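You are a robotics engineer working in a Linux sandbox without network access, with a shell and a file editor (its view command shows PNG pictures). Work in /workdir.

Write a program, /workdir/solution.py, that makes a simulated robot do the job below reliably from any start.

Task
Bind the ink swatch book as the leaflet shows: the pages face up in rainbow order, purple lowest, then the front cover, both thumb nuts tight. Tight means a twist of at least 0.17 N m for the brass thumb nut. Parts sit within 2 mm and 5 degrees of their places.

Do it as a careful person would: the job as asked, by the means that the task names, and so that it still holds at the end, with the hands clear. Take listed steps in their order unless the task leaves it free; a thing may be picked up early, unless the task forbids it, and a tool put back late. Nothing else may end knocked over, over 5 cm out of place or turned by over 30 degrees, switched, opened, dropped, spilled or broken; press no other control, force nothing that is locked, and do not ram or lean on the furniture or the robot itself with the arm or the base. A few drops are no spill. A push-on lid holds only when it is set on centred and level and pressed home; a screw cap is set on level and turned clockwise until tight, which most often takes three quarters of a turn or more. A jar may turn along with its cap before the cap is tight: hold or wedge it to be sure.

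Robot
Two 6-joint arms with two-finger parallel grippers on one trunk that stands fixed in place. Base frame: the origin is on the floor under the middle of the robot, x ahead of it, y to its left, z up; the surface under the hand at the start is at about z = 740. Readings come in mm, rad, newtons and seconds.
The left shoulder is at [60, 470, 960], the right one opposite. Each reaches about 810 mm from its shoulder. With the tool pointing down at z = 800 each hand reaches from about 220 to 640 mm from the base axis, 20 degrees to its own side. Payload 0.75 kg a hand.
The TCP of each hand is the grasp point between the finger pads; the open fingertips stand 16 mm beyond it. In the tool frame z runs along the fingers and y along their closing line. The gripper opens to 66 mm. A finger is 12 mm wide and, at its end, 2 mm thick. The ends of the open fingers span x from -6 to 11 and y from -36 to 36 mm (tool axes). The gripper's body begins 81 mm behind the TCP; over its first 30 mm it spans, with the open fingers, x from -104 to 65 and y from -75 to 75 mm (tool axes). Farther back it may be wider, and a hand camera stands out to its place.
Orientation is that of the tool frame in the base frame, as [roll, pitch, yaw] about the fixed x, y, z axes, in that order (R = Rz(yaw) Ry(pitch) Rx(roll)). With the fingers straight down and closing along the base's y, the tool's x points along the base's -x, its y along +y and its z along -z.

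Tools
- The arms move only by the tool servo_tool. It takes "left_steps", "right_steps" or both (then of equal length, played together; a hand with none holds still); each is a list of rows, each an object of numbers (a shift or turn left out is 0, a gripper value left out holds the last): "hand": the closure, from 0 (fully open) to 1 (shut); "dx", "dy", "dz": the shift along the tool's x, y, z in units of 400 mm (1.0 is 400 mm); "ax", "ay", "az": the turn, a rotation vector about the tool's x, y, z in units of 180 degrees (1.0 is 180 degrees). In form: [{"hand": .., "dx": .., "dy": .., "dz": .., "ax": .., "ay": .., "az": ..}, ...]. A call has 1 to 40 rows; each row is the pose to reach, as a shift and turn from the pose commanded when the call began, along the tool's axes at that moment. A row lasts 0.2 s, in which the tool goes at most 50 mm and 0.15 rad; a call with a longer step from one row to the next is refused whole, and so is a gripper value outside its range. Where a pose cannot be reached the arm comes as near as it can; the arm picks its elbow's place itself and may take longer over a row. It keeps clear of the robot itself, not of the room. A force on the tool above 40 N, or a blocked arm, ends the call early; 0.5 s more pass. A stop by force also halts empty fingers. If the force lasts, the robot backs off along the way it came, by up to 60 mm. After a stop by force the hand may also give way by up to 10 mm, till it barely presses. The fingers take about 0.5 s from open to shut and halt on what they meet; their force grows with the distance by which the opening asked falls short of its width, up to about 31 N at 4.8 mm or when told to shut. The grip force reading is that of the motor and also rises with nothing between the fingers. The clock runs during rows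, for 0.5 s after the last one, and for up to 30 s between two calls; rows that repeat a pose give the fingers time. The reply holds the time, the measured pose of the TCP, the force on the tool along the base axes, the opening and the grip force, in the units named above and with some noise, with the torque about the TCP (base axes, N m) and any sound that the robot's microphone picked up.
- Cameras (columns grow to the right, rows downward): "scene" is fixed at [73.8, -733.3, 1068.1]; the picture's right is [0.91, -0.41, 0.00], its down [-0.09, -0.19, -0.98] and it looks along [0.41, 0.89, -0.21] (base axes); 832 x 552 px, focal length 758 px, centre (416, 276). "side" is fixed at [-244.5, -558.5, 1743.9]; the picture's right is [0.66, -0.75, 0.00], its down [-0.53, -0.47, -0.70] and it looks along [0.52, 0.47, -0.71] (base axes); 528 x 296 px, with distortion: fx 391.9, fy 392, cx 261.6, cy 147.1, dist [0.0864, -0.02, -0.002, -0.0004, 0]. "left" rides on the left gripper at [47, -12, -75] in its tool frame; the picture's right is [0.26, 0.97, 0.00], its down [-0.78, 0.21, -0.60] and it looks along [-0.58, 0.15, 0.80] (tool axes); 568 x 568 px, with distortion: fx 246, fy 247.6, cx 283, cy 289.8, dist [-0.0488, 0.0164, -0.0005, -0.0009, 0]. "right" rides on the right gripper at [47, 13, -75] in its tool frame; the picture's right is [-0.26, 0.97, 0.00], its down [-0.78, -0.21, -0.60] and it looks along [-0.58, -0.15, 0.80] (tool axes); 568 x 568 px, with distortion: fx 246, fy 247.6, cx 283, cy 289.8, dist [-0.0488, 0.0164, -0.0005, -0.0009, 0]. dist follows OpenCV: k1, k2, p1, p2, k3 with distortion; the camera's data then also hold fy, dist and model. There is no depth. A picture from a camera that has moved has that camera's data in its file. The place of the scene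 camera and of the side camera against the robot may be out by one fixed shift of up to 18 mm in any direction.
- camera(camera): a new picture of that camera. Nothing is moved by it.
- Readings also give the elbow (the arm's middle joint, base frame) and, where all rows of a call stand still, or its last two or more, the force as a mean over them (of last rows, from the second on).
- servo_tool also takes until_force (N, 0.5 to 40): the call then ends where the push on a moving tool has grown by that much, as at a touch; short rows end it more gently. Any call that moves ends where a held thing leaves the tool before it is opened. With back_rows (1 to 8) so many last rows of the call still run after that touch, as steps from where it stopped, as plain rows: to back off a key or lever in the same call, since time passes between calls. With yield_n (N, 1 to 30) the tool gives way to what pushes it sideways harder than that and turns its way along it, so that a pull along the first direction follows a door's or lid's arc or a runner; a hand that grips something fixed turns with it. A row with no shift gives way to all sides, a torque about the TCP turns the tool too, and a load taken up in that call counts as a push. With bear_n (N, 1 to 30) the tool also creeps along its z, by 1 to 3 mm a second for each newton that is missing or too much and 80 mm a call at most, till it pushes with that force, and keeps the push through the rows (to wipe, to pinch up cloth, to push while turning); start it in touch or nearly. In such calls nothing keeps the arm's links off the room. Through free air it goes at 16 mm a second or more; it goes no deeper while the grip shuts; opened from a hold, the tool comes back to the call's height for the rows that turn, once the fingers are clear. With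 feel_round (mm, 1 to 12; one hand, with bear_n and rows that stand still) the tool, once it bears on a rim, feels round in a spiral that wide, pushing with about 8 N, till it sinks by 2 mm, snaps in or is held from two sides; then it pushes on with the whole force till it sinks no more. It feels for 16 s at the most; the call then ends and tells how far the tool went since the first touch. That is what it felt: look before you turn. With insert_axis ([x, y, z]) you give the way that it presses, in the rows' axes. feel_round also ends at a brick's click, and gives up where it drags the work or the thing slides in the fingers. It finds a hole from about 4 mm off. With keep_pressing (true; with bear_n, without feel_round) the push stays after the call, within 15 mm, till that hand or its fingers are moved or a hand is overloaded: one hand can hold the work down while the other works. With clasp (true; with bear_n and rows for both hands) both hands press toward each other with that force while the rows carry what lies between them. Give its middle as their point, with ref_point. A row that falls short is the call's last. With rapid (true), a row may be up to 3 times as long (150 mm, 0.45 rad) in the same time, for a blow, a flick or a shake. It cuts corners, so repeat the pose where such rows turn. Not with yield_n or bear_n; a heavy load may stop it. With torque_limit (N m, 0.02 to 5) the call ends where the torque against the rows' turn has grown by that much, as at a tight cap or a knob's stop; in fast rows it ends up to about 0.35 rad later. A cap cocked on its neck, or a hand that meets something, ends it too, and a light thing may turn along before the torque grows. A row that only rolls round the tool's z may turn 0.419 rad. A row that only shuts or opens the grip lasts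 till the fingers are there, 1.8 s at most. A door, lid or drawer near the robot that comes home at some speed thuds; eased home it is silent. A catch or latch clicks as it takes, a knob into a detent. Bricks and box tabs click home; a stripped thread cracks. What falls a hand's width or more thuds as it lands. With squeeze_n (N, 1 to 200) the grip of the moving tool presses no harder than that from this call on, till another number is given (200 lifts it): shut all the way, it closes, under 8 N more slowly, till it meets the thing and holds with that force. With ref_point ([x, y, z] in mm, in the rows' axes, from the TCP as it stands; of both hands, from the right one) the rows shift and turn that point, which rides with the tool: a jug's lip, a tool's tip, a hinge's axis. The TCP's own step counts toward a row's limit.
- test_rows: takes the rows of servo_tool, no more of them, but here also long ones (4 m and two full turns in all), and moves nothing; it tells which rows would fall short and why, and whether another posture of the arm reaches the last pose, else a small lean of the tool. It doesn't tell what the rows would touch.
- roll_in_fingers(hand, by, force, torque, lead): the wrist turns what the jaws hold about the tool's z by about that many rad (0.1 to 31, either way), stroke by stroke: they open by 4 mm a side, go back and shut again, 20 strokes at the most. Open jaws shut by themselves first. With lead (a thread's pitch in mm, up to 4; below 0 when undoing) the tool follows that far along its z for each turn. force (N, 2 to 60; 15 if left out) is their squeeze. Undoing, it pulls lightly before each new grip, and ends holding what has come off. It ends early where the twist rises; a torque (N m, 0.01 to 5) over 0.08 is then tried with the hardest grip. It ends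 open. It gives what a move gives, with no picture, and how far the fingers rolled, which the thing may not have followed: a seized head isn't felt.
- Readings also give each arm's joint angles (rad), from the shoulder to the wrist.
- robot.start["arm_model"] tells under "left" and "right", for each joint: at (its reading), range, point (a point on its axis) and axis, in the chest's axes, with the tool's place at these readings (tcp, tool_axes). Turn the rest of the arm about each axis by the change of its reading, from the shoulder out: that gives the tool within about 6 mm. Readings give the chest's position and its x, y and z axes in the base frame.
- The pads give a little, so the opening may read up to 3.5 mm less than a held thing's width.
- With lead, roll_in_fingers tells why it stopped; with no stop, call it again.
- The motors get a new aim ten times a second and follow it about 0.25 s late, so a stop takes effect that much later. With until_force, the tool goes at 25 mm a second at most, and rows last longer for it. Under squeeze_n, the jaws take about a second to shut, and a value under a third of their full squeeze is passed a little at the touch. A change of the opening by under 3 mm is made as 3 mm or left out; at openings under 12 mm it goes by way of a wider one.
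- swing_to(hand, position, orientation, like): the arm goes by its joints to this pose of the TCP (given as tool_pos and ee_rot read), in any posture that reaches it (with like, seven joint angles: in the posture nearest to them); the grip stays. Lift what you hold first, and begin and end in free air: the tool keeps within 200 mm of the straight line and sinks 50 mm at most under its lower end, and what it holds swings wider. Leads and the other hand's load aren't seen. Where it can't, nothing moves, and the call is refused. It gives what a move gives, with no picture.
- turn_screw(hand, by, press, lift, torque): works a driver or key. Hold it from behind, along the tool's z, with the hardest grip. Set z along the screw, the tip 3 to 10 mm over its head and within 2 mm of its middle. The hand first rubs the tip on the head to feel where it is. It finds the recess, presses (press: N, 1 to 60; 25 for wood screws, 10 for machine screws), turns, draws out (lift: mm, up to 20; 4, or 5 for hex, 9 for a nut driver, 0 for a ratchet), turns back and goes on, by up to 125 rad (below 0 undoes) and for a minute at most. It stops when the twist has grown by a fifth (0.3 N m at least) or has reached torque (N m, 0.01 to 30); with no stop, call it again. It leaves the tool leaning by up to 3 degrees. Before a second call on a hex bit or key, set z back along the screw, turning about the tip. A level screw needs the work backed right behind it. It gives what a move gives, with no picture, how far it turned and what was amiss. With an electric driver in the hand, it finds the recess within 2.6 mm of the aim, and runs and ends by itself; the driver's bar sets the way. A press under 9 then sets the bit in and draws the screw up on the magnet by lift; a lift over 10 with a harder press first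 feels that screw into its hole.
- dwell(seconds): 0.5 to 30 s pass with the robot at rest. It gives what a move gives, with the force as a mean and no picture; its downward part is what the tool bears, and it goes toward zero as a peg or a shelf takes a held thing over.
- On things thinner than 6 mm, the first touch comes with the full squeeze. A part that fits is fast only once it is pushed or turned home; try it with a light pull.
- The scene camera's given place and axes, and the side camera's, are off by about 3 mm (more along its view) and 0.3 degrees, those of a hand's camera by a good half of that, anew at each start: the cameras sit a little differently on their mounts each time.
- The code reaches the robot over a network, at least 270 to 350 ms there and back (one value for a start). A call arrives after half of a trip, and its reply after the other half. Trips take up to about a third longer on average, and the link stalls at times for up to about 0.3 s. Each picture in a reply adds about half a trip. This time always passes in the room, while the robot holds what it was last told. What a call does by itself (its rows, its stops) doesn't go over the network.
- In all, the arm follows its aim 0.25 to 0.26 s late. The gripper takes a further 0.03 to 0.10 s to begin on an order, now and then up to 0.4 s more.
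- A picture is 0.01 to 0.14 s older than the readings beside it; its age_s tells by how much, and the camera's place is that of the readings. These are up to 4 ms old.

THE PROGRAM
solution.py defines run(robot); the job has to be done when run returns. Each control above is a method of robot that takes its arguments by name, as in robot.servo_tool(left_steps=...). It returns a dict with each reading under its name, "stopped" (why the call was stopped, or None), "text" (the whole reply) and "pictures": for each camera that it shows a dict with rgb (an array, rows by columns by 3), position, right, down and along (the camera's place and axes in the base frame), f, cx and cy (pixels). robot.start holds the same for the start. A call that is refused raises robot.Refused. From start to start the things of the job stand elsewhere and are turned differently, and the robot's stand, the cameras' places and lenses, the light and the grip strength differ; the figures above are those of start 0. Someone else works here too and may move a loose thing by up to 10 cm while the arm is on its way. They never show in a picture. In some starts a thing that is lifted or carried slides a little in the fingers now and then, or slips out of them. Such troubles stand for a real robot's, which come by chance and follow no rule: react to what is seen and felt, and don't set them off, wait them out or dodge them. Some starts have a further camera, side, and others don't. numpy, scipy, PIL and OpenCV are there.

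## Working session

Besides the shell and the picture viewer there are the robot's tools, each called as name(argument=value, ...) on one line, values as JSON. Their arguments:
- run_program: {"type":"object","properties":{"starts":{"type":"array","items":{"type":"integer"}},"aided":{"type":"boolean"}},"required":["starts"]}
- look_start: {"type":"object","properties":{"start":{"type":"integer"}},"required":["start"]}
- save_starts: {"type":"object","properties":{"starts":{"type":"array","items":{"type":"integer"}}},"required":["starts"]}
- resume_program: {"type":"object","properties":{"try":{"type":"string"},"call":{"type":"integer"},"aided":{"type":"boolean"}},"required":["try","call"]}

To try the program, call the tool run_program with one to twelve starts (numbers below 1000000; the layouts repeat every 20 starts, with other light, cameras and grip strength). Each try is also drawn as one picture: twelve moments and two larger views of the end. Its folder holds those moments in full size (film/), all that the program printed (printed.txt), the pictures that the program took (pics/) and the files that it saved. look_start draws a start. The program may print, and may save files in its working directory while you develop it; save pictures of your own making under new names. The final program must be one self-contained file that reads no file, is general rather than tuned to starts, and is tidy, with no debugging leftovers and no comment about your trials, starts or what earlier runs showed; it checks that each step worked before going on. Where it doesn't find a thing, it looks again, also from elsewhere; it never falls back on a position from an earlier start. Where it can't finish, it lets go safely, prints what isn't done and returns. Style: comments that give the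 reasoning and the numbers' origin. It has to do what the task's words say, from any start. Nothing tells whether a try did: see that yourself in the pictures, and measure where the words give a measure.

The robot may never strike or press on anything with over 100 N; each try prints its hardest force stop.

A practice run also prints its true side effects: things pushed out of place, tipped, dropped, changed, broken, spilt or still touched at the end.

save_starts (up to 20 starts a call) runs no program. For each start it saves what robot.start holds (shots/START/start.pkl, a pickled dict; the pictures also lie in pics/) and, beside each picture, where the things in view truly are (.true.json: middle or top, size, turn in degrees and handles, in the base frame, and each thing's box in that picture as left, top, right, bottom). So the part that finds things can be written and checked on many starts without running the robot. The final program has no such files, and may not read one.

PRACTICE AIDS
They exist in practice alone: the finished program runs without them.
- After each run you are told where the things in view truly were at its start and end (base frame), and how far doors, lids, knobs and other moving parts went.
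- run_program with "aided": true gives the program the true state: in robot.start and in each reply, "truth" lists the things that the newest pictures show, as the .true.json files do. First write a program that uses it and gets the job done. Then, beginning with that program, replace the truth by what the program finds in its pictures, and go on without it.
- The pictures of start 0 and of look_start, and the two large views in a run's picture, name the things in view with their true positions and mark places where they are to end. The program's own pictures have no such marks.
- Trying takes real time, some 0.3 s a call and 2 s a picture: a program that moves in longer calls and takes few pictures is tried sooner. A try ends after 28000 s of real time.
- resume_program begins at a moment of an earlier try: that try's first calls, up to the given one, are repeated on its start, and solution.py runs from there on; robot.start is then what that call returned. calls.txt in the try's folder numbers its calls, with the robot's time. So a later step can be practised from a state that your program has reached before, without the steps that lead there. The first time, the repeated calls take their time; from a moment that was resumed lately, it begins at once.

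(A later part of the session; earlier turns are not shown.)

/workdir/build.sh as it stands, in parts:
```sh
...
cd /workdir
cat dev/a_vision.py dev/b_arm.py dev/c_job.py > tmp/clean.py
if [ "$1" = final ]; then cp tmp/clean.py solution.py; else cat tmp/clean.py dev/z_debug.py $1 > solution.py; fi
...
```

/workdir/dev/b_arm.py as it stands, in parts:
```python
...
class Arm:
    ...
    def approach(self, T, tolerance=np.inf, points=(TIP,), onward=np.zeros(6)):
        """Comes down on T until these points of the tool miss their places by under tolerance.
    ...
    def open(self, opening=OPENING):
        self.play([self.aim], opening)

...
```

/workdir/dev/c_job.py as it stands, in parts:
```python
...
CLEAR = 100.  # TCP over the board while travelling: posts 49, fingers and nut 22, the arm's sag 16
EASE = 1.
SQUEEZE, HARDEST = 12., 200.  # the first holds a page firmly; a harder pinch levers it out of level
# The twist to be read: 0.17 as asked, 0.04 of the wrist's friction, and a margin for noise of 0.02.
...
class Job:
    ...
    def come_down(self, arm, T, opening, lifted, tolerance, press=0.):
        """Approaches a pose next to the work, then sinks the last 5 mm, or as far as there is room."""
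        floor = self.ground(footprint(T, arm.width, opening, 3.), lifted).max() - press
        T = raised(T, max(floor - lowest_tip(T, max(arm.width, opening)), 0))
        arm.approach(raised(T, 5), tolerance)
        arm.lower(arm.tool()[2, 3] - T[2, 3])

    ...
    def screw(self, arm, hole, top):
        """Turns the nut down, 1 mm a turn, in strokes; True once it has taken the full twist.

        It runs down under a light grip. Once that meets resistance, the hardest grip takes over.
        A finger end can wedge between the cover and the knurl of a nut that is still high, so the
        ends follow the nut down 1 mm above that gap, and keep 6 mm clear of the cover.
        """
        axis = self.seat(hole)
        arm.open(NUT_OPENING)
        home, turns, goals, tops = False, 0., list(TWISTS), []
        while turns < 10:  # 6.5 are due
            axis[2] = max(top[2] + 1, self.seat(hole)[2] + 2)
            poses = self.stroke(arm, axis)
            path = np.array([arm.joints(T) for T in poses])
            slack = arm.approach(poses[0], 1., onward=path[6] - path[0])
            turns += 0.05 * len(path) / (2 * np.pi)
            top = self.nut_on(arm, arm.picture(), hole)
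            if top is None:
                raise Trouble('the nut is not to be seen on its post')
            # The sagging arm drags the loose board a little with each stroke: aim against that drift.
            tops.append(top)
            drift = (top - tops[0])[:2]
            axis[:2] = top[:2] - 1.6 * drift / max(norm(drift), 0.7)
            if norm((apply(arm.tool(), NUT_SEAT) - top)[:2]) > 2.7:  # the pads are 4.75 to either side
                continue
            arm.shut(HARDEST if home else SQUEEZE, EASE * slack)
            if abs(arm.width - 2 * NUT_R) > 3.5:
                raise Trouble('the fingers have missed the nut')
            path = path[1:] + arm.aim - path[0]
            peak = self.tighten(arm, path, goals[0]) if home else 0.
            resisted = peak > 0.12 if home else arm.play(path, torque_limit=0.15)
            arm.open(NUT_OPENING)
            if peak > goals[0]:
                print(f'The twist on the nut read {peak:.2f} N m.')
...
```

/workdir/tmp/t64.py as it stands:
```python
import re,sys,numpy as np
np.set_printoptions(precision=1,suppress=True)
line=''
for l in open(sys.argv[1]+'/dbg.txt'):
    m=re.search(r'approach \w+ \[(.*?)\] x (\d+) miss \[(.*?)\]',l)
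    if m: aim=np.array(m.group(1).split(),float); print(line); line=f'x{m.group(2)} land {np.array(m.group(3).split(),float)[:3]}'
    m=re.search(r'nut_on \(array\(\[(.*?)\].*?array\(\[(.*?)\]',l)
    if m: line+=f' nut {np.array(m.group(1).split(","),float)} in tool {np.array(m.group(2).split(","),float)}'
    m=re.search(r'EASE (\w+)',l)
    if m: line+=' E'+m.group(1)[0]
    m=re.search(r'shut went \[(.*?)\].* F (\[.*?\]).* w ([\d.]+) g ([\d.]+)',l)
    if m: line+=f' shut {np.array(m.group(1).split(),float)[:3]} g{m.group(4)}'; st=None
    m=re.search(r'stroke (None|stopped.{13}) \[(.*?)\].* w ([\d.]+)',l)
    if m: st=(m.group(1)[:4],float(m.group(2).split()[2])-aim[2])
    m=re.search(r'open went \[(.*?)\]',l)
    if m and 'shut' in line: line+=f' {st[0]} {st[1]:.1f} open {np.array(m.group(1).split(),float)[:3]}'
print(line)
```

```bash
cd /workdir; sed -i "s/if m and 'shut' in line: line/if m and 'shut' in line and st: line/; s/^line=''/line=''; st=None/" tmp/t64.py; python3 tmp/t64.py runs/041_start309; sed -n 18,50p runs/041_start309/dbg.txt | cut -c1-220
```

```text
x1 land [-2.2 -0.6 -4.2] nut [ 1.3 -0.5  6.6] in tool [-2.6 -2.7 29.7]
x2 land [ 0.3 -0.9  0.7] nut [ 1.1 -0.3  6.6] in tool [-0.5 -1.   1.3] ET shut [-0.7  1.2  1.1] g0.2
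x1 land [-0.2  0.8  1.5] nut [ 0.7 -0.6  6.6] in tool [ 0.8 -1.1 35. ]
x7 land [-0.5  0.4  0.3] nut [ 0.5 -0.8  6.5] in tool [ 1.4 -0.6  0.9] ET shut [0.8 0.6 2.2] g0.0
x1 land [-1.   0.1  0.5] nut [ 0.4 -1.   6.6] in tool [-0.  -1.6 34.4]
x1 land [0.3 0.2 0.3] nut [ 0.5 -0.4  6.8] in tool [0.6 0.1 0.7] ET shut [0.2 1.8 4.9] g0.0
x1 land [-0.2 -0.  -0.9] nut [ 1.4 -0.5  6.5] in tool [-0.7 -1.3 33.3]
x1 land [ 0.2 -0.5  0.7] nut [ 1.4 -0.7  6.5] in tool [ 0.4 -1.2  1.2] ET shut [-0.9  0.1 -0. ] g0.0
x1 land [ 0.1 -0.3 -0.9] nut [ 0.6 -1.2  6.4] in tool [ 0.3 -0.9 33.2]
x1 land [-0.4 -0.6 -1. ] nut [ 0.5 -1.   6.5] in tool [ 0.6 -0.7 -0.4] ET shut [-0.1  1.3  1.4] g0.1
x1 land [0.3 0.7 0.6] nut [ 0.6 -1.2  6.8] in tool [ 1.4 -1.1 34.3]
x2 land [ 0.5  0.1 -0.1] nut [ 0.5 -1.2  6.7] in tool [ 1.   0.2 -0.4] EF shut [ 0.4 -1.4 -4.4] g9.3 None -6.2 open [ 0.4 -0.8 -0.1]
x1 land [-0.2  0.2  0.2] nut [ 0.6 -1.2  6.5] in tool [ 0.2 -0.4  1. ] EF shut [ 0.8 -1.4 -3.9] g9.8 None -4.5 open [0.1 0.  0. ]
x1 land [0.7 0.4 0.3] nut [ 0.9 -1.2  6.2] in tool [0.1 0.2 1.1] EF shut [ 0.5 -1.4 -4.2] g9.4 None -5.0 open [-0.   0.1  0.1]
x2 land [ 0.9 -0.2  0.7] nut [ 1.4 -1.1  5.9] in tool [-0.3 -0.6  1.4] EF shut [ 0.5 -1.5 -4.2] g9.9 None -4.5 open [ 1.1 -0.8 -0.3]
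x2 land [0.2 0.5 1.3] nut [ 0.8 -1.4  6. ] in tool [ 0.6 -0.7  1.7] EF shut [ 1.2 -2.  -5.5] g9.7 None -5.4 open [-0.   0.1  0.2]
x2 land [ 0.8  0.2 -1.6] nut [ 0.7 -1.1  5.4] in tool [ 0.1  0.3 -0.5] ET shut [-1.4 -0.7 -0.4] g0.1
x1 land [-0.4  0.3  0.8] nut [ 0.3 -1.3  5.5] in tool [ 0.9 -1.4 35.9]
x1 land [0.1 0.2 0.3] nut [ 0.6 -1.3  5.2] in tool [ 1.3 -0.1  1. ] ET shut [-0.1  0.5  1.9] g0.0
x1 land [-0.4 -0.2  0.4] nut [ 0.1 -1.5  5.4] in tool [ 0.3 -0.9 35.5]
x1 land [ 0.6  0.6 -0.4] nut [ 0.4 -1.2  5.5] in tool [1.4 0.6 0. ] ET shut [0.2 0.1 3.3] g0.2
x1 land [ 0.3 -0.1 -0.4] nut [ 0.5 -1.4  5. ] in tool [ 0.3 -0.7 35. ]
x1 land [ 0.2 -0.4 -0.1] nut [ 0.5 -1.5  5.2] in tool [ 0.9 -0.1  0.2] ET shut [-0.9 -0.  -1.3] g0.1
x1 land [ 0.2 -0.5 -0.4] nut [ 0.6 -1.3  5.3] in tool [ 0.1 -0.6 34.9]
x2 land [-0.3  0.3 -0.4] nut [ 0.6 -1.6  5.8] in tool [ 2.  -0.3 -0.5] ET shut [-1.3  0.3 -0. ] g0.1
x1 land [-0.4  0.2 -0.3] nut [ 0.5 -1.4  5.1] in tool [ 0.6 -1.5 35.2]
x1 land [-0.5  0.6  0. ] nut [ 0.5 -1.4  5.1] in tool [ 1.8 -0.7 -0.5] EF shut [ 1.3 -1.7 -3.4] g9.8 None -5.9 open [-0.6 -0.4 -1.1]
x1 land [ 0.4 -0.7  0.9] nut [ 0.9 -1.5  5.2] in tool [-0.9 -0.2  1.3] EF shut [ 0.3 -1.2 -5.5] g9.6 None -5.6 open [ 0.9 -0.6 -0. ]
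x2 land [-0.8  0.5  1.2] nut [ 1.4 -1.   4.8] in tool [ 0.7 -2.1  2. ] EF shut [ 1.8 -1.7 -4.2] g10.4 None -6.9 open [ 0.  0. -0.]
x2 land [ 0.9 -0.6 -0.1] nut [ 0.7 -1.4  4.4] in tool [-1.  -0.3  0.8] EF shut [ 0.8 -1.4 -4.6] g9.6 None -5.0 open [ 0.7 -0.8 -0.3]
x1 land [-0.1 -0.2  0. ] nut [ 1.4 -1.5  4.1] in tool [-0.  -1.2  0.8] EF shut [ 1.3 -0.3 -1.5] g10.1 None -4.4 open [-0.   0.1  0.1]
x1 land [ 0.2  0.5 -0.1] nut [ 1.2 -1.2  3.7] in tool [ 0.5 -1.1  0.8] ET shut [-0.4  1.3  1.1] g0.0
x1 land [-0.3  0.7  0.3] nut [ 0.9 -1.3  3.8] in tool [ 0.9 -1.9 37.1]
x3 land [-1.1 -0.5 -0.5] nut [ 1.1 -1.5  3.7] in tool [ 1.4 -1.9  0. ] ET shut [0.5 1.3 3.2] g0.0
[1218.0] [367.36  40.34 766.04] yaw -0.5 tilt [0. 0.]
[1218.0] CHECKPOINT 17
[1218.0] FASTEN [ 14. -40.   0.] [381.02   0.22 800.04]
[1226.0]   approach right [382.6    2.54 848.04] x 1 miss [-2.17 -0.62 -4.18 -0.15  0.49 -0.28] lag [ -0.54  -1.96 -10.04  -5.6    5.04  -4.43] #19 F [0.9, 1.0, 1.6] M [-0.07, 0.08, 0.01] w 43.7 g 0.0
[1227.2]    #21 picture right
[1227.2]   nut_on (array([ 1.28, -0.45,  6.62]), 'in tool', array([-2.57, -2.73, 29.68]))
[1228.8]   open went [-0.1  -0.3  -0.41 -0.09  0.06  0.  ] #22 F [0.3, 0.1, 1.5] M [-0.07, 0.09, 0.03] w 43.7 g 0.0
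[1236.2]   approach right [380.17   2.89 814.66] x 2 miss [ 0.29 -0.86  0.69 -0.26  0.11  0.37] lag [-1.05 -6.31  0.35 -4.52 -4.76  0.79] #24 F [0.4, -1.2, 2.3] M [-0.11, 0.06, -0.03] w 43.7 g 0.1
[1237.5]    #26 picture right
[1237.5]   nut_on (array([ 1.12, -0.3 ,  6.59]), 'in tool', array([-0.52, -1.04,  1.33]))
[1237.5] EASE True [  3.5 -17.   -8.5   6.    7.   -0. ]
[1239.4]   shut went [-0.71  1.19  1.11  0.25  0.15 -0.23] #27 F [1.3, 2.3, -0.1] M [-0.07, 0.07, 0.02] w 28.8 g 0.2
[1239.4] RECOVER <run_path>.Trouble: the fingers have missed the nut
[1241.1]   open went [ 0.49  0.2   1.1  -0.09 -0.09  0.11] #28 F [-2.8, -3.2, -0.8] M [0.08, -0.08, 0.02] w 65.7 g 0.1
[1241.1] CHECKPOINT 28
[1241.1] FASTEN [ 14. -40.   0.] [381.02   0.22 800.04]
[1248.9]   approach right [382.6    2.54 848.04] x 1 miss [-0.2   0.8   1.54 -0.02 -0.23 -0.04] lag [-1.82 -6.16  1.82 -3.34 -5.72 -0.42] #30 F [-0.3, -0.3, 1.6] M [-0.08, 0.11, 0.03] w 65.7 g 0.1
[1250.2]    #32 picture right
[1250.2]   nut_on (array([ 0.67, -0.64,  6.56]), 'in tool', array([ 0.82, -1.15, 34.97]))
[1252.9]   open went [ 0.21 -0.6  -4.21 -0.35  0.1  -0.06] #33 F [1.2, 1.3, 1.0] M [-0.09, 0.06, -0.03] w 43.7 g 0.1
[1278.5]   approach right [380.17   2.89 814.61] x 7 miss [-0.51  0.44  0.28  0.47 -0.07 -0.09] lag [-0.61 -8.11  3.33 -4.   -7.44  4.84] #40 F [-0.8, 0.1, 1.5] M [-0.04, 0.09, -0.04] w 43.7 g 0.1
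[1279.8]    #42 picture right
[1279.8]   nut_on (array([ 0.51, -0.76,  6.53]), 'in tool', array([ 1.35, -0.63,  0.88]))
[1279.8] EASE True [  3.5 -17.   -8.5   6.    7.   -0. ]
[1281.5]   shut went [ 0.79  0.6   2.2  -0.11 -0.04  0.11] #43 F [-2.5, -3.8, -0.5] M [0.08, -0.06, -0.02] w 31.6 g 0.0
[1281.5] RECOVER <run_path>.Trouble: the fingers have missed the nut
[1282.7]   open went [-0.1   0.1   0.1  -0.11 -0.04 -0.  ] #44 F [0.8, 0.7, 0.3] M [0.0, 0.02, 0.02] w 65.7 g 0.1
[1282.7] CHECKPOINT 44
[1282.7] FASTEN [ 14. -40.   0.] [381.02   0.22 800.04]
[1290.3]   approach right [382.6    2.54 848.04] x 1 miss [-0.99  0.09  0.54  0.13 -0.1  -0.39] lag [-1.14 -5.92 -0.27 -3.92 -5.04  2.  ] #46 F [0.4, 1.1, 1.5] M [-0.07, 0.07, -0.03] w 65.7 g 0.0
[1291.6]    #48 picture right
[1291.6]   nut_on (array([ 0.41, -0.98,  6.62]), 'in tool', array([-0.04, -1.65, 34.41]))
[1294.3]   open went [ 0.42 -1.69 -4.61 -0.4  -0.09  0.  ] #49 F [0.1, -0.5, 0.8] M [-0.05, -0.01, 0.01] w 44.0 g 0.0
```

```bash
cd /workdir; cp tmp/dev_ctx8b/b_arm.py dev/b_arm.py 2>/dev/null || ls tmp/dev_ctx8b; python3 - <<'E'
p='dev/c_job.py'; s=open(p).read()
def rep(a,b):
    global s
    assert s.count(a)==1,a
    s=s.replace(a,b)
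rep('slack = arm.approach(','arm.approach(')
rep(', EASE * slack)',')')
rep('EASE = 1.\n','')
rep('''        A finger end can wedge between the cover and the knurl of a nut that is still high, so the
        ends follow the nut down 1 mm above that gap, and keep 6 mm clear of the cover.
''','''        The soft arm sinks by up to 7 mm in a stroke, and a finger end would wedge between the cover and
        the knurl of a high nut. So the ends aim 1 mm above that gap, and 6 mm or more over the cover.
''')
open(p,'w').write(s)
E
./build.sh final; diff tmp/solution_034.py solution.py; awk 'length>110' solution.py; python3 -m pyflakes solution.py 2>/dev/null; md5sum solution.py; mkdir -p tmp/dev_ctx9; cp dev/[abc]_*.py solution.py tmp/dev_ctx9/
```

```text
1566 solution.py
1047a1048,1051
>     def at_hand(self, T):
>         """Parts lie within 210 mm of the book and may be moved by 100; farther off is only the leaflet."""
>         return 'book' not in self.map.index or norm((T - self.book())[:2, 3]) < 310
> 
1059c1063
<                 if name not in self.map.index or fit.doubt() < 0.008}
---
>                 if self.at_hand(camera @ fit.T) and (name not in self.map.index or fit.doubt() < 0.008)}
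1486c1490
<     def screw(self, arm, hole):
---
>     def screw(self, arm, hole, top):
1489a1494,1495
>         The soft arm sinks by up to 7 mm in a stroke, and a finger end would wedge between the cover and
>         the knurl of a high nut. So the ends aim 1 mm above that gap, and 6 mm or more over the cover.
1491c1497
<         axis = self.seat(hole) + 2 * UP  # the fingers keep 6 mm clear of the cover
---
>         axis = self.seat(hole)
1494a1501
>             axis[2] = max(top[2] + 1, self.seat(hole)[2] + 2)
1529c1536,1537
<         if self.nut_on(arm, pic, hole) is None:
---
>         top = self.nut_on(arm, pic, hole)
>         if top is None:
1535c1543
<         tight = self.screw(arm, hole)
---
>         tight = self.screw(arm, hole, top)
275f7ab820e61dfabe59d2d64242e72b  solution.py
```

run_program(starts=[409,406,417,400,419,407,418,404,411,403,412,415])

```text
start 409: the program ran to its end; ended at 1717 s after 638 calls; force stops 0; side effects: none; picture: runs/042_start409/film.png
truly, at the start (base frame, mm): purple swatch page middle [366.0, -155.0, 761.0], turned -90.0 degrees; blue swatch page middle [454.0, 225.0, 761.0], turned -90.0 degrees; green swatch page middle [278.0, -155.0, 761.0], turned -90.0 degrees; yellow swatch page middle [278.0, 225.0, 761.0], turned -90.0 degrees; orange swatch page middle [454.0, -155.0, 761.0], turned -90.0 degrees; red swatch page middle [366.0, 225.0, 761.0], turned -90.0 degrees; front cover middle [462.0, 35.0, 761.0], turned -90.0 degrees; brass thumb nut middle [282.0, 75.0, 757.0], turned -90.0 degrees; brass thumb nut middle [282.0, -5.0, 757.0], turned -90.0 degrees; leaf-stamped t-shirt middle [398.0, -406.0, 770.0], its own corners (two of the hem, then the upper outer ends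) [[417.0, -358.0, 742.0], [412.0, -423.0, 741.0], [415.0, -490.0, 741.0], [359.0, -344.0, 741.0]], the middle of its top edge [387.0, -459.0, 767.0], 21% lying open; back cover with posts middle [370.0, 35.0, 780.0], turned -90.0 degrees; swatch book board middle [370.0, 35.0, 753.0], turned -90.0 degrees; leaflet middle [651.0, 78.0, 873.0], turned -94.0 degrees
truly, at the end (base frame, mm): purple swatch page middle [366.0, 35.0, 767.0], turned -91.0 degrees; blue swatch page middle [366.0, 35.0, 770.0], turned -91.0 degrees; green swatch page middle [366.0, 36.0, 773.0], turned -91.0 degrees; yellow swatch page middle [366.0, 36.0, 776.0], turned -91.0 degrees; orange swatch page middle [366.0, 36.0, 779.0], turned -91.0 degrees; red swatch page middle [366.0, 37.0, 782.0], turned -91.0 degrees; front cover middle [370.0, 37.0, 785.0], turned -91.0 degrees; brass thumb nut middle [385.0, 76.0, 794.0], turned -100.0 degrees; brass thumb nut middle [384.0, -4.0, 794.0], turned -133.0 degrees; leaf-stamped t-shirt middle [398.0, -406.0, 770.0], its own corners (two of the hem, then the upper outer ends) [[417.0, -358.0, 742.0], [412.0, -423.0, 741.0], [415.0, -490.0, 741.0], [359.0, -344.0, 741.0]], the middle of its top edge [387.0, -459.0, 767.0], 21% lying open; folded yellow t-shirt middle [350.0, -715.0, 771.0], turned -89.0 degrees; folded yellow t-shirt middle [360.0, -711.0, 750.0], turned -91.0 degrees; back cover with posts middle [370.0, 36.0, 780.0], turned -90.0 degrees; swatch book board middle [370.0, 35.0, 753.0], turned -90.0 degrees
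Done: the purple page
Done: the blue page
Done: the green page
Done: the yellow page
Done: the orange page
Done: the red page
Done: the cover
The twist on the nut read 0.34 N m.
Done: one nut
The twist on the nut read 0.34 N m.
Done: the other nut

start 406: the program ran to its end; ended at 1817 s after 694 calls; force stops 0; side effects: none; picture: runs/042_start406/film.png
truly, at the start (base frame, mm): purple swatch page middle [366.0, -155.0, 761.0], turned -90.0 degrees; blue swatch page middle [454.0, 225.0, 761.0], turned -90.0 degrees; green swatch page middle [278.0, -155.0, 761.0], turned -90.0 degrees; yellow swatch page middle [278.0, 225.0, 761.0], turned -90.0 degrees; orange swatch page middle [454.0, -155.0, 761.0], turned -90.0 degrees; red swatch page middle [366.0, 225.0, 761.0], turned -90.0 degrees; front cover middle [462.0, 35.0, 761.0], turned -90.0 degrees; brass thumb nut middle [282.0, 75.0, 757.0], turned -90.0 degrees; brass thumb nut middle [282.0, -5.0, 757.0], turned -90.0 degrees; back cover with posts middle [370.0, 35.0, 780.0], turned -90.0 degrees; swatch book board middle [370.0, 35.0, 753.0], turned -90.0 degrees; leaflet middle [650.0, 14.0, 873.0], turned -92.0 degrees; leaf-stamped t-shirt middle [398.0, -406.0, 770.0], its own corners (two of the hem, then the upper outer ends) [[417.0, -358.0, 742.0], [412.0, -423.0, 741.0], [415.0, -490.0, 741.0], [359.0, -344.0, 741.0]], the middle of its top edge [387.0, -459.0, 767.0], 21% lying open
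truly, at the end (base frame, mm): purple swatch page middle [366.0, 36.0, 767.0], turned -91.0 degrees; blue swatch page middle [366.0, 36.0, 770.0], turned -91.0 degrees; green swatch page middle [366.0, 35.0, 773.0], turned -91.0 degrees; yellow swatch page middle [366.0, 36.0, 776.0], turned -91.0 degrees; orange swatch page middle [366.0, 35.0, 779.0], turned -91.0 degrees; red swatch page middle [367.0, 36.0, 782.0], turned -90.0 degrees; front cover middle [371.0, 36.0, 785.0], turned -90.0 degrees; brass thumb nut middle [385.0, 75.0, 794.0], turned -104.0 degrees; brass thumb nut middle [384.0, -5.0, 794.0], turned -141.0 degrees; leaf-stamped t-shirt middle [398.0, -406.0, 770.0], its own corners (two of the hem, then the upper outer ends) [[417.0, -358.0, 742.0], [412.0, -423.0, 741.0], [415.0, -490.0, 741.0], [359.0, -344.0, 741.0]], the middle of its top edge [387.0, -459.0, 767.0], 21% lying open; folded yellow t-shirt middle [350.0, -715.0, 771.0], turned -89.0 degrees; folded yellow t-shirt middle [360.0, -711.0, 750.0], turned -91.0 degrees; back cover with posts middle [370.0, 35.0, 780.0], turned -90.0 degrees; swatch book board middle [370.0, 35.0, 753.0], turned -90.0 degrees
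Done: the purple page
Done: the blue page
Done: the green page
Done: the yellow page
Done: the orange page
Done: the red page
Done: the cover
The twist on the nut read 0.34 N m.
Done: one nut
Trying again: the nut part has missed the posts
The twist on the nut read 0.35 N m.
Done: the other nut

start 417: the program ran to its end; ended at 799 s after 381 calls; force stops 1, the hardest at 40 N; side effects: none; picture: runs/042_start417/film.png
truly, at the start (base frame, mm): purple swatch page middle [366.0, -155.0, 761.0], turned -90.0 degrees; blue swatch page middle [454.0, 225.0, 761.0], turned -90.0 degrees; green swatch page middle [278.0, -155.0, 761.0], turned -90.0 degrees; yellow swatch page middle [278.0, 225.0, 761.0], turned -90.0 degrees; orange swatch page middle [454.0, -155.0, 761.0], turned -90.0 degrees; red swatch page middle [366.0, 225.0, 761.0], turned -90.0 degrees; front cover middle [462.0, 35.0, 761.0], turned -90.0 degrees; brass thumb nut middle [282.0, 75.0, 757.0], turned -90.0 degrees; brass thumb nut middle [282.0, -5.0, 757.0], turned -90.0 degrees; back cover with posts middle [370.0, 35.0, 780.0], turned -90.0 degrees; swatch book board middle [370.0, 35.0, 753.0], turned -90.0 degrees; leaf-stamped t-shirt middle [398.0, -406.0, 770.0], its own corners (two of the hem, then the upper outer ends) [[417.0, -358.0, 742.0], [412.0, -423.0, 741.0], [415.0, -490.0, 741.0], [359.0, -344.0, 741.0]], the middle of its top edge [387.0, -459.0, 767.0], 21% lying open; leaflet middle [625.0, -95.0, 873.0], turned -88.0 degrees
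truly, at the end (base frame, mm): purple swatch page middle [289.0, -127.0, 762.0], turned -126.0 degrees; blue swatch page middle [289.0, -127.0, 765.0], turned -126.0 degrees; green swatch page middle [289.0, -126.0, 768.0], turned -126.0 degrees; yellow swatch page middle [395.0, -31.0, 766.0], turned -54.0 degrees; orange swatch page middle [456.0, -201.0, 761.0], turned -89.0 degrees; red swatch page middle [367.0, 178.0, 761.0], turned -90.0 degrees; front cover middle [462.0, -10.0, 761.0], turned -89.0 degrees; brass thumb nut middle [284.0, 28.0, 757.0], turned -90.0 degrees; brass thumb nut middle [284.0, -52.0, 757.0], turned -90.0 degrees; leaf-stamped t-shirt middle [398.0, -406.0, 770.0], its own corners (two of the hem, then the upper outer ends) [[417.0, -358.0, 742.0], [412.0, -423.0, 741.0], [415.0, -490.0, 741.0], [359.0, -344.0, 741.0]], the middle of its top edge [387.0, -459.0, 767.0], 21% lying open; back cover with posts middle [293.0, -128.0, 775.0], turned -126.0 degrees; folded yellow t-shirt middle [350.0, -715.0, 771.0], turned -89.0 degrees; folded yellow t-shirt middle [360.0, -711.0, 750.0], turned -91.0 degrees; leaflet middle [625.0, -95.0, 873.0], turned -88.0 degrees; swatch book board middle [372.0, -16.0, 753.0], turned -90.0 degrees
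Done: the purple page
Done: the blue page
Done: the green page
Trying again: the left arm stopped: stopped in row 8 (left hand): the held thing left the tool; the commanded pose is now the measured one
Trying again: the left arm stopped: stopped in row 6 (left hand): the held thing left the tool; the commanded pose is now the measured one
Trying again: the right arm stopped: stopped in row 8 (right hand): the force on the tool passed its limit at 40 N (the readings are from after the stop); the commanded pose is now the measured one
Trying again: the right hand has met something
Trying again: the right hand has met something
Trying again: the right hand has met something
Trying again: the right hand has met something
Trying again: the right hand has met something
Trying again: the right hand has met something
Trying again: the right hand has met something
Trying again: the right hand has met something
Giving up on the yellow page: it failed again and again. Not done: the yellow page, the orange page, the red page, the cover, one nut, the other nut

start 400: the program ran to its end; ended at 1941 s after 757 calls; force stops 0; side effects: none; picture: runs/042_start400/film.png
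truly, at the start (base frame, mm): purple swatch page middle [416.0, -155.0, 761.0], turned -90.0 degrees; blue swatch page middle [504.0, 225.0, 761.0], turned -90.0 degrees; green swatch page middle [328.0, -155.0, 761.0], turned -90.0 degrees; yellow swatch page middle [328.0, 225.0, 761.0], turned -90.0 degrees; orange swatch page middle [504.0, -155.0, 761.0], turned -90.0 degrees; red swatch page middle [416.0, 225.0, 761.0], turned -90.0 degrees; front cover middle [512.0, 35.0, 761.0], turned -90.0 degrees; brass thumb nut middle [332.0, 75.0, 757.0], turned -90.0 degrees; brass thumb nut middle [332.0, -5.0, 757.0], turned -90.0 degrees; back cover with posts middle [420.0, 35.0, 780.0], turned -90.0 degrees; swatch book board middle [420.0, 35.0, 753.0], turned -90.0 degrees; leaf-stamped t-shirt middle [448.0, -406.0, 770.0], its own corners (two of the hem, then the upper outer ends) [[467.0, -358.0, 742.0], [462.0, -423.0, 741.0], [465.0, -490.0, 741.0], [409.0, -344.0, 741.0]], the middle of its top edge [437.0, -459.0, 767.0], 21% lying open
truly, at the end (base frame, mm): purple swatch page middle [415.0, 35.0, 767.0], turned -91.0 degrees; blue swatch page middle [415.0, 36.0, 770.0], turned -91.0 degrees; green swatch page middle [416.0, 35.0, 773.0], turned -91.0 degrees; yellow swatch page middle [416.0, 36.0, 776.0], turned -91.0 degrees; orange swatch page middle [416.0, 35.0, 779.0], turned -91.0 degrees; red swatch page middle [416.0, 36.0, 782.0], turned -90.0 degrees; front cover middle [420.0, 36.0, 785.0], turned -91.0 degrees; brass thumb nut middle [435.0, 75.0, 794.0], turned -116.0 degrees; brass thumb nut middle [434.0, -5.0, 794.0], turned -91.0 degrees; leaf-stamped t-shirt middle [448.0, -406.0, 770.0], its own corners (two of the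 hem, then the upper outer ends) [[467.0, -358.0, 742.0], [462.0, -423.0, 741.0], [465.0, -490.0, 741.0], [409.0, -344.0, 741.0]], the middle of its top edge [437.0, -459.0, 767.0], 21% lying open; folded yellow t-shirt middle [400.0, -715.0, 771.0], turned -89.0 degrees; folded yellow t-shirt middle [410.0, -711.0, 750.0], turned -91.0 degrees; back cover with posts middle [420.0, 35.0, 780.0], turned -90.0 degrees; swatch book board middle [420.0, 35.0, 753.0], turned -90.0 degrees
Done: the purple page
Done: the blue page
Done: the green page
Done: the yellow page
Done: the orange page
Done: the red page
Done: the cover
The twist on the nut read 0.35 N m.
Done: one nut
Trying again: the nut is no longer where it was
The twist on the nut read 0.34 N m.
Done: the other nut

start 419: the program ran to its end; ended at 2046 s after 840 calls; force stops 0; side effects: none; picture: runs/042_start419/film.png
truly, at the start (base frame, mm): purple swatch page middle [466.0, -155.0, 761.0], turned -90.0 degrees; blue swatch page middle [554.0, 225.0, 761.0], turned -90.0 degrees; green swatch page middle [378.0, -155.0, 761.0], turned -90.0 degrees; yellow swatch page middle [378.0, 225.0, 761.0], turned -90.0 degrees; orange swatch page middle [554.0, -155.0, 761.0], turned -90.0 degrees; red swatch page middle [466.0, 225.0, 761.0], turned -90.0 degrees; front cover middle [562.0, 35.0, 761.0], turned -90.0 degrees; brass thumb nut middle [382.0, 75.0, 757.0], turned -90.0 degrees; brass thumb nut middle [400.0, 10.0, 757.0], turned 146.0 degrees; leaf-stamped t-shirt middle [498.0, -406.0, 770.0], its own corners (two of the hem, then the upper outer ends) [[517.0, -358.0, 742.0], [512.0, -423.0, 741.0], [515.0, -490.0, 741.0], [459.0, -344.0, 741.0]], the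 middle of its top edge [487.0, -459.0, 767.0], 21% lying open; back cover with posts middle [470.0, 35.0, 780.0], turned -90.0 degrees; swatch book board middle [470.0, 35.0, 753.0], turned -90.0 degrees
truly, at the end (base frame, mm): purple swatch page middle [466.0, 36.0, 767.0], turned -90.0 degrees; blue swatch page middle [466.0, 36.0, 770.0], turned -90.0 degrees; green swatch page middle [466.0, 36.0, 773.0], turned -91.0 degrees; yellow swatch page middle [466.0, 37.0, 776.0], turned -90.0 degrees; orange swatch page middle [466.0, 36.0, 779.0], turned -89.0 degrees; red swatch page middle [467.0, 37.0, 782.0], turned -90.0 degrees; front cover middle [470.0, 37.0, 785.0], turned -90.0 degrees; brass thumb nut middle [485.0, 76.0, 794.0], turned -117.0 degrees; brass thumb nut middle [485.0, -4.0, 794.0], turned 57.0 degrees; leaf-stamped t-shirt middle [498.0, -406.0, 770.0], its own corners (two of the hem, then the upper outer ends) [[517.0, -358.0, 742.0], [512.0, -423.0, 741.0], [515.0, -490.0, 741.0], [459.0, -344.0, 741.0]], the middle of its top edge [487.0, -459.0, 767.0], 21% lying open; folded yellow t-shirt middle [450.0, -715.0, 771.0], turned -89.0 degrees; folded yellow t-shirt middle [460.0, -711.0, 750.0], turned -91.0 degrees; back cover with posts middle [470.0, 36.0, 780.0], turned -90.0 degrees; swatch book board middle [470.0, 35.0, 753.0], turned -90.0 degrees
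Done: the purple page
Done: the blue page
Done: the green page
Done: the yellow page
Done: the orange page
Done: the red page
Done: the cover
The twist on the nut read 0.29 N m.
Done: one nut
The twist on the nut read 0.30 N m.
Done: the other nut

start 407: the program ran to its end; ended at 2305 s after 876 calls; force stops 0; side effects: none; picture: runs/042_start407/film.png
truly, at the start (base frame, mm): purple swatch page middle [516.0, -105.0, 761.0], turned -90.0 degrees; blue swatch page middle [604.0, 275.0, 761.0], turned -90.0 degrees; green swatch page middle [428.0, -105.0, 761.0], turned -90.0 degrees; yellow swatch page middle [428.0, 275.0, 761.0], turned -90.0 degrees; orange swatch page middle [604.0, -105.0, 761.0], turned -90.0 degrees; red swatch page middle [516.0, 275.0, 761.0], turned -90.0 degrees; front cover middle [612.0, 85.0, 761.0], turned -90.0 degrees; brass thumb nut middle [412.0, 139.0, 757.0], turned 38.0 degrees; brass thumb nut middle [421.0, 57.0, 757.0], turned 71.0 degrees; back cover with posts middle [520.0, 85.0, 780.0], turned -90.0 degrees; swatch book board middle [520.0, 85.0, 753.0], turned -90.0 degrees; leaf-stamped t-shirt middle [548.0, -356.0, 770.0], its own corners (two of the hem, then the upper outer ends) [[567.0, -308.0, 742.0], [562.0, -373.0, 741.0], [565.0, -440.0, 741.0], [509.0, -294.0, 741.0]], the middle of its top edge [537.0, -409.0, 767.0], 21% lying open
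truly, at the end (base frame, mm): purple swatch page middle [516.0, 86.0, 767.0], turned -91.0 degrees; blue swatch page middle [516.0, 85.0, 770.0], turned -91.0 degrees; green swatch page middle [515.0, 85.0, 773.0], turned -91.0 degrees; yellow swatch page middle [516.0, 86.0, 776.0], turned -91.0 degrees; orange swatch page middle [516.0, 86.0, 779.0], turned -91.0 degrees; red swatch page middle [516.0, 86.0, 782.0], turned -92.0 degrees; front cover middle [520.0, 86.0, 785.0], turned -92.0 degrees; brass thumb nut middle [534.0, 46.0, 794.0], turned -3.0 degrees; brass thumb nut middle [535.0, 126.0, 794.0], turned 39.0 degrees; leaf-stamped t-shirt middle [548.0, -356.0, 770.0], its own corners (two of the hem, then the upper outer ends) [[567.0, -308.0, 742.0], [562.0, -373.0, 741.0], [565.0, -440.0, 741.0], [509.0, -294.0, 741.0]], the middle of its top edge [537.0, -409.0, 767.0], 21% lying open; folded yellow t-shirt middle [500.0, -665.0, 771.0], turned -89.0 degrees; folded yellow t-shirt middle [510.0, -661.0, 750.0], turned -91.0 degrees; back cover with posts middle [520.0, 86.0, 780.0], turned -90.0 degrees; swatch book board middle [520.0, 85.0, 753.0], turned -90.0 degrees
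Done: the purple page
Done: the blue page
Done: the green page
Done: the yellow page
Done: the orange page
Done: the red page
Done: the cover
The twist on the nut read 0.34 N m.
Done: one nut
Trying again: the nut is no longer where it was
The twist on the nut read 0.35 N m.
Done: the other nut

start 418: the program ran to its end; ended at 1782 s after 702 calls; force stops 0; side effects: none; picture: runs/042_start418/film.png
truly, at the start (base frame, mm): purple swatch page middle [516.0, -55.0, 761.0], turned -90.0 degrees; blue swatch page middle [604.0, 325.0, 761.0], turned -90.0 degrees; green swatch page middle [428.0, -55.0, 761.0], turned -90.0 degrees; yellow swatch page middle [428.0, 325.0, 761.0], turned -90.0 degrees; orange swatch page middle [604.0, -55.0, 761.0], turned -90.0 degrees; red swatch page middle [516.0, 325.0, 761.0], turned -90.0 degrees; front cover middle [612.0, 135.0, 761.0], turned -90.0 degrees; brass thumb nut middle [432.0, 175.0, 757.0], turned -90.0 degrees; brass thumb nut middle [440.0, 82.0, 757.0], turned -56.0 degrees; back cover with posts middle [520.0, 135.0, 780.0], turned -90.0 degrees; swatch book board middle [520.0, 135.0, 753.0], turned -90.0 degrees; leaf-stamped t-shirt middle [548.0, -306.0, 770.0], its own corners (two of the hem, then the upper outer ends) [[567.0, -258.0, 742.0], [562.0, -323.0, 741.0], [565.0, -390.0, 741.0], [509.0, -244.0, 741.0]], the middle of its top edge [537.0, -359.0, 767.0], 21% lying open
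truly, at the end (base frame, mm): purple swatch page middle [516.0, 137.0, 767.0], turned -91.0 degrees; blue swatch page middle [515.0, 137.0, 770.0], turned -91.0 degrees; green swatch page middle [515.0, 137.0, 773.0], turned -91.0 degrees; yellow swatch page middle [516.0, 137.0, 776.0], turned -91.0 degrees; orange swatch page middle [515.0, 137.0, 779.0], turned -91.0 degrees; red swatch page middle [516.0, 137.0, 782.0], turned -91.0 degrees; front cover middle [520.0, 137.0, 785.0], turned -90.0 degrees; brass thumb nut middle [534.0, 176.0, 794.0], turned -133.0 degrees; brass thumb nut middle [534.0, 96.0, 794.0], turned -88.0 degrees; leaf-stamped t-shirt middle [548.0, -306.0, 770.0], its own corners (two of the hem, then the upper outer ends) [[567.0, -258.0, 742.0], [562.0, -323.0, 741.0], [565.0, -390.0, 741.0], [509.0, -244.0, 741.0]], the middle of its top edge [537.0, -359.0, 767.0], 21% lying open; folded yellow t-shirt middle [500.0, -615.0, 771.0], turned -89.0 degrees; folded yellow t-shirt middle [510.0, -611.0, 750.0], turned -91.0 degrees; back cover with posts middle [519.0, 136.0, 780.0], turned -90.0 degrees; swatch book board middle [519.0, 136.0, 753.0], turned -90.0 degrees
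Done: the purple page
Done: the blue page
Done: the green page
Done: the yellow page
Done: the orange page
Done: the red page
Done: the cover
Trying again: the nut is no longer where it was
The twist on the nut read 0.38 N m.
Done: one nut
The twist on the nut read 0.35 N m.
Done: the other nut

start 404: the program ran to its end; ended at 1677 s after 626 calls; force stops 0; side effects: none; picture: runs/042_start404/film.png
truly, at the start (base frame, mm): purple swatch page middle [466.0, -5.0, 761.0], turned -90.0 degrees; blue swatch page middle [554.0, 375.0, 761.0], turned -90.0 degrees; green swatch page middle [378.0, -5.0, 761.0], turned -90.0 degrees; yellow swatch page middle [378.0, 375.0, 761.0], turned -90.0 degrees; orange swatch page middle [554.0, -5.0, 761.0], turned -90.0 degrees; red swatch page middle [466.0, 375.0, 761.0], turned -90.0 degrees; front cover middle [562.0, 185.0, 761.0], turned -90.0 degrees; brass thumb nut middle [382.0, 225.0, 757.0], turned -90.0 degrees; brass thumb nut middle [382.0, 145.0, 757.0], turned -90.0 degrees; back cover with posts middle [470.0, 185.0, 780.0], turned -90.0 degrees; swatch book board middle [470.0, 185.0, 753.0], turned -90.0 degrees; leaflet middle [736.0, 108.0, 873.0], turned -96.0 degrees; leaf-stamped t-shirt middle [498.0, -256.0, 770.0], its own corners (two of the hem, then the upper outer ends) [[517.0, -207.0, 742.0], [512.0, -273.0, 741.0], [515.0, -340.0, 741.0], [459.0, -193.0, 741.0]], the middle of its top edge [487.0, -309.0, 767.0], 21% lying open
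truly, at the end (base frame, mm): purple swatch page middle [466.0, 185.0, 767.0], turned -91.0 degrees; blue swatch page middle [466.0, 185.0, 770.0], turned -91.0 degrees; green swatch page middle [466.0, 185.0, 773.0], turned -91.0 degrees; yellow swatch page middle [466.0, 186.0, 776.0], turned -91.0 degrees; orange swatch page middle [466.0, 186.0, 779.0], turned -91.0 degrees; red swatch page middle [467.0, 186.0, 782.0], turned -90.0 degrees; front cover middle [470.0, 186.0, 785.0], turned -91.0 degrees; brass thumb nut middle [485.0, 225.0, 794.0], turned -113.0 degrees; brass thumb nut middle [484.0, 145.0, 794.0], turned -122.0 degrees; folded yellow t-shirt middle [450.0, -565.0, 771.0], turned -89.0 degrees; folded yellow t-shirt middle [460.0, -560.0, 750.0], turned -91.0 degrees; leaf-stamped t-shirt middle [498.0, -256.0, 770.0], its own corners (two of the hem, then the upper outer ends) [[517.0, -207.0, 742.0], [512.0, -273.0, 741.0], [515.0, -340.0, 741.0], [459.0, -193.0, 741.0]], the middle of its top edge [487.0, -309.0, 767.0], 21% lying open; back cover with posts middle [470.0, 185.0, 780.0], turned -90.0 degrees; swatch book board middle [470.0, 186.0, 753.0], turned -90.0 degrees
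Done: the purple page
Done: the blue page
Done: the green page
Done: the yellow page
Done: the orange page
Done: the red page
Done: the cover
The twist on the nut read 0.33 N m.
Done: one nut
The twist on the nut read 0.34 N m.
Done: the other nut

start 411: the program ran to its end; ended at 1511 s after 610 calls; force stops 0; side effects: none; picture: runs/042_start411/film.png
truly, at the start (base frame, mm): purple swatch page middle [416.0, 45.0, 761.0], turned -90.0 degrees; blue swatch page middle [504.0, 425.0, 761.0], turned -90.0 degrees; green swatch page middle [328.0, 45.0, 761.0], turned -90.0 degrees; yellow swatch page middle [328.0, 425.0, 761.0], turned -90.0 degrees; orange swatch page middle [504.0, 45.0, 761.0], turned -90.0 degrees; red swatch page middle [416.0, 425.0, 761.0], turned -90.0 degrees; front cover middle [512.0, 235.0, 761.0], turned -90.0 degrees; brass thumb nut middle [316.0, 288.0, 757.0], turned 69.0 degrees; brass thumb nut middle [332.0, 195.0, 757.0], turned -90.0 degrees; back cover with posts middle [420.0, 235.0, 780.0], turned -90.0 degrees; swatch book board middle [420.0, 235.0, 753.0], turned -90.0 degrees; leaf-stamped t-shirt middle [448.0, -206.0, 770.0], its own corners (two of the hem, then the upper outer ends) [[467.0, -158.0, 742.0], [462.0, -223.0, 741.0], [465.0, -290.0, 741.0], [409.0, -144.0, 741.0]], the middle of its top edge [437.0, -259.0, 767.0], 21% lying open; leaflet middle [679.0, 131.0, 873.0], turned -92.0 degrees
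truly, at the end (base frame, mm): purple swatch page middle [416.0, 237.0, 767.0], turned -91.0 degrees; blue swatch page middle [416.0, 237.0, 770.0], turned -91.0 degrees; green swatch page middle [416.0, 236.0, 773.0], turned -90.0 degrees; yellow swatch page middle [415.0, 237.0, 776.0], turned -91.0 degrees; orange swatch page middle [415.0, 237.0, 779.0], turned -91.0 degrees; red swatch page middle [416.0, 237.0, 782.0], turned -91.0 degrees; front cover middle [420.0, 237.0, 785.0], turned -91.0 degrees; brass thumb nut middle [434.0, 276.0, 794.0], turned 39.0 degrees; brass thumb nut middle [434.0, 196.0, 794.0], turned -125.0 degrees; folded yellow t-shirt middle [400.0, -515.0, 771.0], turned -89.0 degrees; folded yellow t-shirt middle [410.0, -511.0, 750.0], turned -91.0 degrees; back cover with posts middle [420.0, 236.0, 780.0], turned -90.0 degrees; swatch book board middle [420.0, 236.0, 753.0], turned -90.0 degrees; leaf-stamped t-shirt middle [448.0, -206.0, 770.0], its own corners (two of the hem, then the upper outer ends) [[467.0, -158.0, 742.0], [462.0, -223.0, 741.0], [465.0, -290.0, 741.0], [409.0, -144.0, 741.0]], the middle of its top edge [437.0, -259.0, 767.0], 21% lying open; leaflet middle [679.0, 131.0, 873.0], turned -92.0 degrees
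Done: the purple page
Done: the blue page
Done: the green page
Done: the yellow page
Done: the orange page
Done: the red page
Done: the cover
Trying again: the left arm stopped: stopped in row 6 (left hand): the held thing left the tool; the commanded pose is now the measured one
The twist on the nut read 0.37 N m.
Done: one nut
The twist on the nut read 0.34 N m.
Done: the other nut

start 403: the program ran to its end; ended at 1646 s after 618 calls; force stops 0; side effects: none; picture: runs/042_start403/film.png
truly, at the start (base frame, mm): purple swatch page middle [416.0, -5.0, 761.0], turned -90.0 degrees; blue swatch page middle [504.0, 375.0, 761.0], turned -90.0 degrees; green swatch page middle [328.0, -5.0, 761.0], turned -90.0 degrees; yellow swatch page middle [328.0, 375.0, 761.0], turned -90.0 degrees; orange swatch page middle [504.0, -5.0, 761.0], turned -90.0 degrees; red swatch page middle [416.0, 375.0, 761.0], turned -90.0 degrees; front cover middle [512.0, 185.0, 761.0], turned -90.0 degrees; brass thumb nut middle [332.0, 225.0, 757.0], turned -90.0 degrees; brass thumb nut middle [332.0, 145.0, 757.0], turned -90.0 degrees; back cover with posts middle [420.0, 185.0, 780.0], turned -90.0 degrees; swatch book board middle [420.0, 185.0, 753.0], turned -90.0 degrees; leaf-stamped t-shirt middle [448.0, -256.0, 770.0], its own corners (two of the hem, then the upper outer ends) [[467.0, -208.0, 742.0], [462.0, -273.0, 741.0], [465.0, -340.0, 741.0], [409.0, -194.0, 741.0]], the middle of its top edge [437.0, -309.0, 767.0], 21% lying open; leaflet middle [691.0, 104.0, 873.0], turned -94.0 degrees
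truly, at the end (base frame, mm): purple swatch page middle [416.0, 185.0, 767.0], turned -91.0 degrees; blue swatch page middle [416.0, 185.0, 770.0], turned -91.0 degrees; green swatch page middle [415.0, 185.0, 773.0], turned -91.0 degrees; yellow swatch page middle [415.0, 186.0, 776.0], turned -91.0 degrees; orange swatch page middle [416.0, 186.0, 779.0], turned -91.0 degrees; red swatch page middle [416.0, 186.0, 782.0], turned -90.0 degrees; front cover middle [420.0, 186.0, 785.0], turned -90.0 degrees; brass thumb nut middle [435.0, 225.0, 794.0], turned -116.0 degrees; brass thumb nut middle [434.0, 145.0, 794.0], turned -117.0 degrees; leaf-stamped t-shirt middle [448.0, -256.0, 770.0], its own corners (two of the hem, then the upper outer ends) [[467.0, -208.0, 742.0], [462.0, -273.0, 741.0], [465.0, -340.0, 741.0], [409.0, -194.0, 741.0]], the middle of its top edge [437.0, -309.0, 767.0], 21% lying open; folded yellow t-shirt middle [400.0, -565.0, 771.0], turned -89.0 degrees; folded yellow t-shirt middle [410.0, -561.0, 750.0], turned -91.0 degrees; back cover with posts middle [420.0, 185.0, 780.0], turned -90.0 degrees; swatch book board middle [420.0, 185.0, 753.0], turned -90.0 degrees
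Done: the purple page
Done: the blue page
Done: the green page
Done: the yellow page
Done: the orange page
Done: the red page
Done: the cover
The twist on the nut read 0.34 N m.
Done: one nut
The twist on the nut read 0.36 N m.
Done: the other nut

start 412: the program ran to its end; ended at 1796 s after 687 calls; force stops 0; side effects: none; picture: runs/042_start412/film.png
truly, at the start (base frame, mm): purple swatch page middle [416.0, -55.0, 761.0], turned -90.0 degrees; blue swatch page middle [504.0, 325.0, 761.0], turned -90.0 degrees; green swatch page middle [328.0, -55.0, 761.0], turned -90.0 degrees; yellow swatch page middle [328.0, 325.0, 761.0], turned -90.0 degrees; orange swatch page middle [504.0, -55.0, 761.0], turned -90.0 degrees; red swatch page middle [416.0, 325.0, 761.0], turned -90.0 degrees; front cover middle [512.0, 135.0, 761.0], turned -90.0 degrees; brass thumb nut middle [332.0, 175.0, 757.0], turned -90.0 degrees; brass thumb nut middle [332.0, 95.0, 757.0], turned -90.0 degrees; leaf-stamped t-shirt middle [448.0, -306.0, 770.0], its own corners (two of the hem, then the upper outer ends) [[467.0, -258.0, 742.0], [462.0, -323.0, 741.0], [465.0, -390.0, 741.0], [409.0, -244.0, 741.0]], the middle of its top edge [437.0, -359.0, 767.0], 21% lying open; back cover with posts middle [420.0, 135.0, 780.0], turned -90.0 degrees; swatch book board middle [420.0, 135.0, 753.0], turned -90.0 degrees; leaflet middle [692.0, 25.0, 873.0], turned -86.0 degrees
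truly, at the end (base frame, mm): purple swatch page middle [415.0, 136.0, 767.0], turned -91.0 degrees; blue swatch page middle [416.0, 136.0, 770.0], turned -91.0 degrees; green swatch page middle [416.0, 137.0, 773.0], turned -91.0 degrees; yellow swatch page middle [416.0, 137.0, 776.0], turned -91.0 degrees; orange swatch page middle [416.0, 137.0, 779.0], turned -91.0 degrees; red swatch page middle [416.0, 137.0, 782.0], turned -91.0 degrees; front cover middle [420.0, 137.0, 785.0], turned -91.0 degrees; brass thumb nut middle [435.0, 176.0, 794.0], turned -112.0 degrees; brass thumb nut middle [434.0, 96.0, 794.0], turned -114.0 degrees; leaf-stamped t-shirt middle [448.0, -306.0, 770.0], its own corners (two of the hem, then the upper outer ends) [[467.0, -258.0, 742.0], [462.0, -323.0, 741.0], [465.0, -390.0, 741.0], [409.0, -244.0, 741.0]], the middle of its top edge [437.0, -359.0, 767.0], 21% lying open; folded yellow t-shirt middle [400.0, -615.0, 771.0], turned -89.0 degrees; folded yellow t-shirt middle [410.0, -611.0, 750.0], turned -91.0 degrees; back cover with posts middle [420.0, 136.0, 780.0], turned -90.0 degrees; swatch book board middle [420.0, 136.0, 753.0], turned -90.0 degrees
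Done: the purple page
Done: the blue page
Done: the green page
Done: the yellow page
Done: the orange page
Done: the red page
Done: the cover
The twist on the nut read 0.34 N m.
Done: one nut
The twist on the nut read 0.36 N m.
Done: the other nut

start 415: the program ran to its end; ended at 1672 s after 650 calls; force stops 0; side effects: none; picture: runs/042_start415/film.png
truly, at the start (base frame, mm): purple swatch page middle [416.0, -55.0, 761.0], turned -90.0 degrees; blue swatch page middle [504.0, 325.0, 761.0], turned -90.0 degrees; green swatch page middle [328.0, -55.0, 761.0], turned -90.0 degrees; yellow swatch page middle [328.0, 325.0, 761.0], turned -90.0 degrees; orange swatch page middle [504.0, -55.0, 761.0], turned -90.0 degrees; red swatch page middle [416.0, 325.0, 761.0], turned -90.0 degrees; front cover middle [512.0, 135.0, 761.0], turned -90.0 degrees; brass thumb nut middle [332.0, 175.0, 757.0], turned -90.0 degrees; brass thumb nut middle [350.0, 95.0, 757.0], turned -70.0 degrees; back cover with posts middle [420.0, 135.0, 780.0], turned -90.0 degrees; leaf-stamped t-shirt middle [448.0, -306.0, 770.0], its own corners (two of the hem, then the upper outer ends) [[467.0, -258.0, 742.0], [462.0, -323.0, 741.0], [465.0, -390.0, 741.0], [409.0, -244.0, 741.0]], the middle of its top edge [437.0, -359.0, 767.0], 21% lying open; swatch book board middle [420.0, 135.0, 753.0], turned -90.0 degrees; leaflet middle [678.0, 92.0, 873.0], turned -89.0 degrees
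truly, at the end (base frame, mm): purple swatch page middle [416.0, 136.0, 767.0], turned -91.0 degrees; blue swatch page middle [416.0, 136.0, 770.0], turned -90.0 degrees; green swatch page middle [416.0, 136.0, 773.0], turned -91.0 degrees; yellow swatch page middle [416.0, 136.0, 776.0], turned -91.0 degrees; orange swatch page middle [416.0, 136.0, 779.0], turned -91.0 degrees; red swatch page middle [416.0, 136.0, 782.0], turned -91.0 degrees; front cover middle [420.0, 136.0, 785.0], turned -91.0 degrees; brass thumb nut middle [435.0, 175.0, 794.0], turned -110.0 degrees; brass thumb nut middle [434.0, 95.0, 794.0], turned -126.0 degrees; leaf-stamped t-shirt middle [448.0, -306.0, 770.0], its own corners (two of the hem, then the upper outer ends) [[467.0, -258.0, 742.0], [462.0, -323.0, 741.0], [465.0, -390.0, 741.0], [409.0, -244.0, 741.0]], the middle of its top edge [437.0, -359.0, 767.0], 21% lying open; folded yellow t-shirt middle [400.0, -615.0, 771.0], turned -89.0 degrees; folded yellow t-shirt middle [410.0, -611.0, 750.0], turned -91.0 degrees; back cover with posts middle [420.0, 135.0, 780.0], turned -90.0 degrees; swatch book board middle [420.0, 136.0, 753.0], turned -90.0 degrees
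Done: the purple page
Done: the blue page
Done: the green page
Done: the yellow page
Done: the orange page
Done: the red page
Done: the cover
The twist on the nut read 0.33 N m.
Done: one nut
Trying again: the nut is no longer where it was
The twist on the nut read 0.34 N m.
Done: the other nut
```

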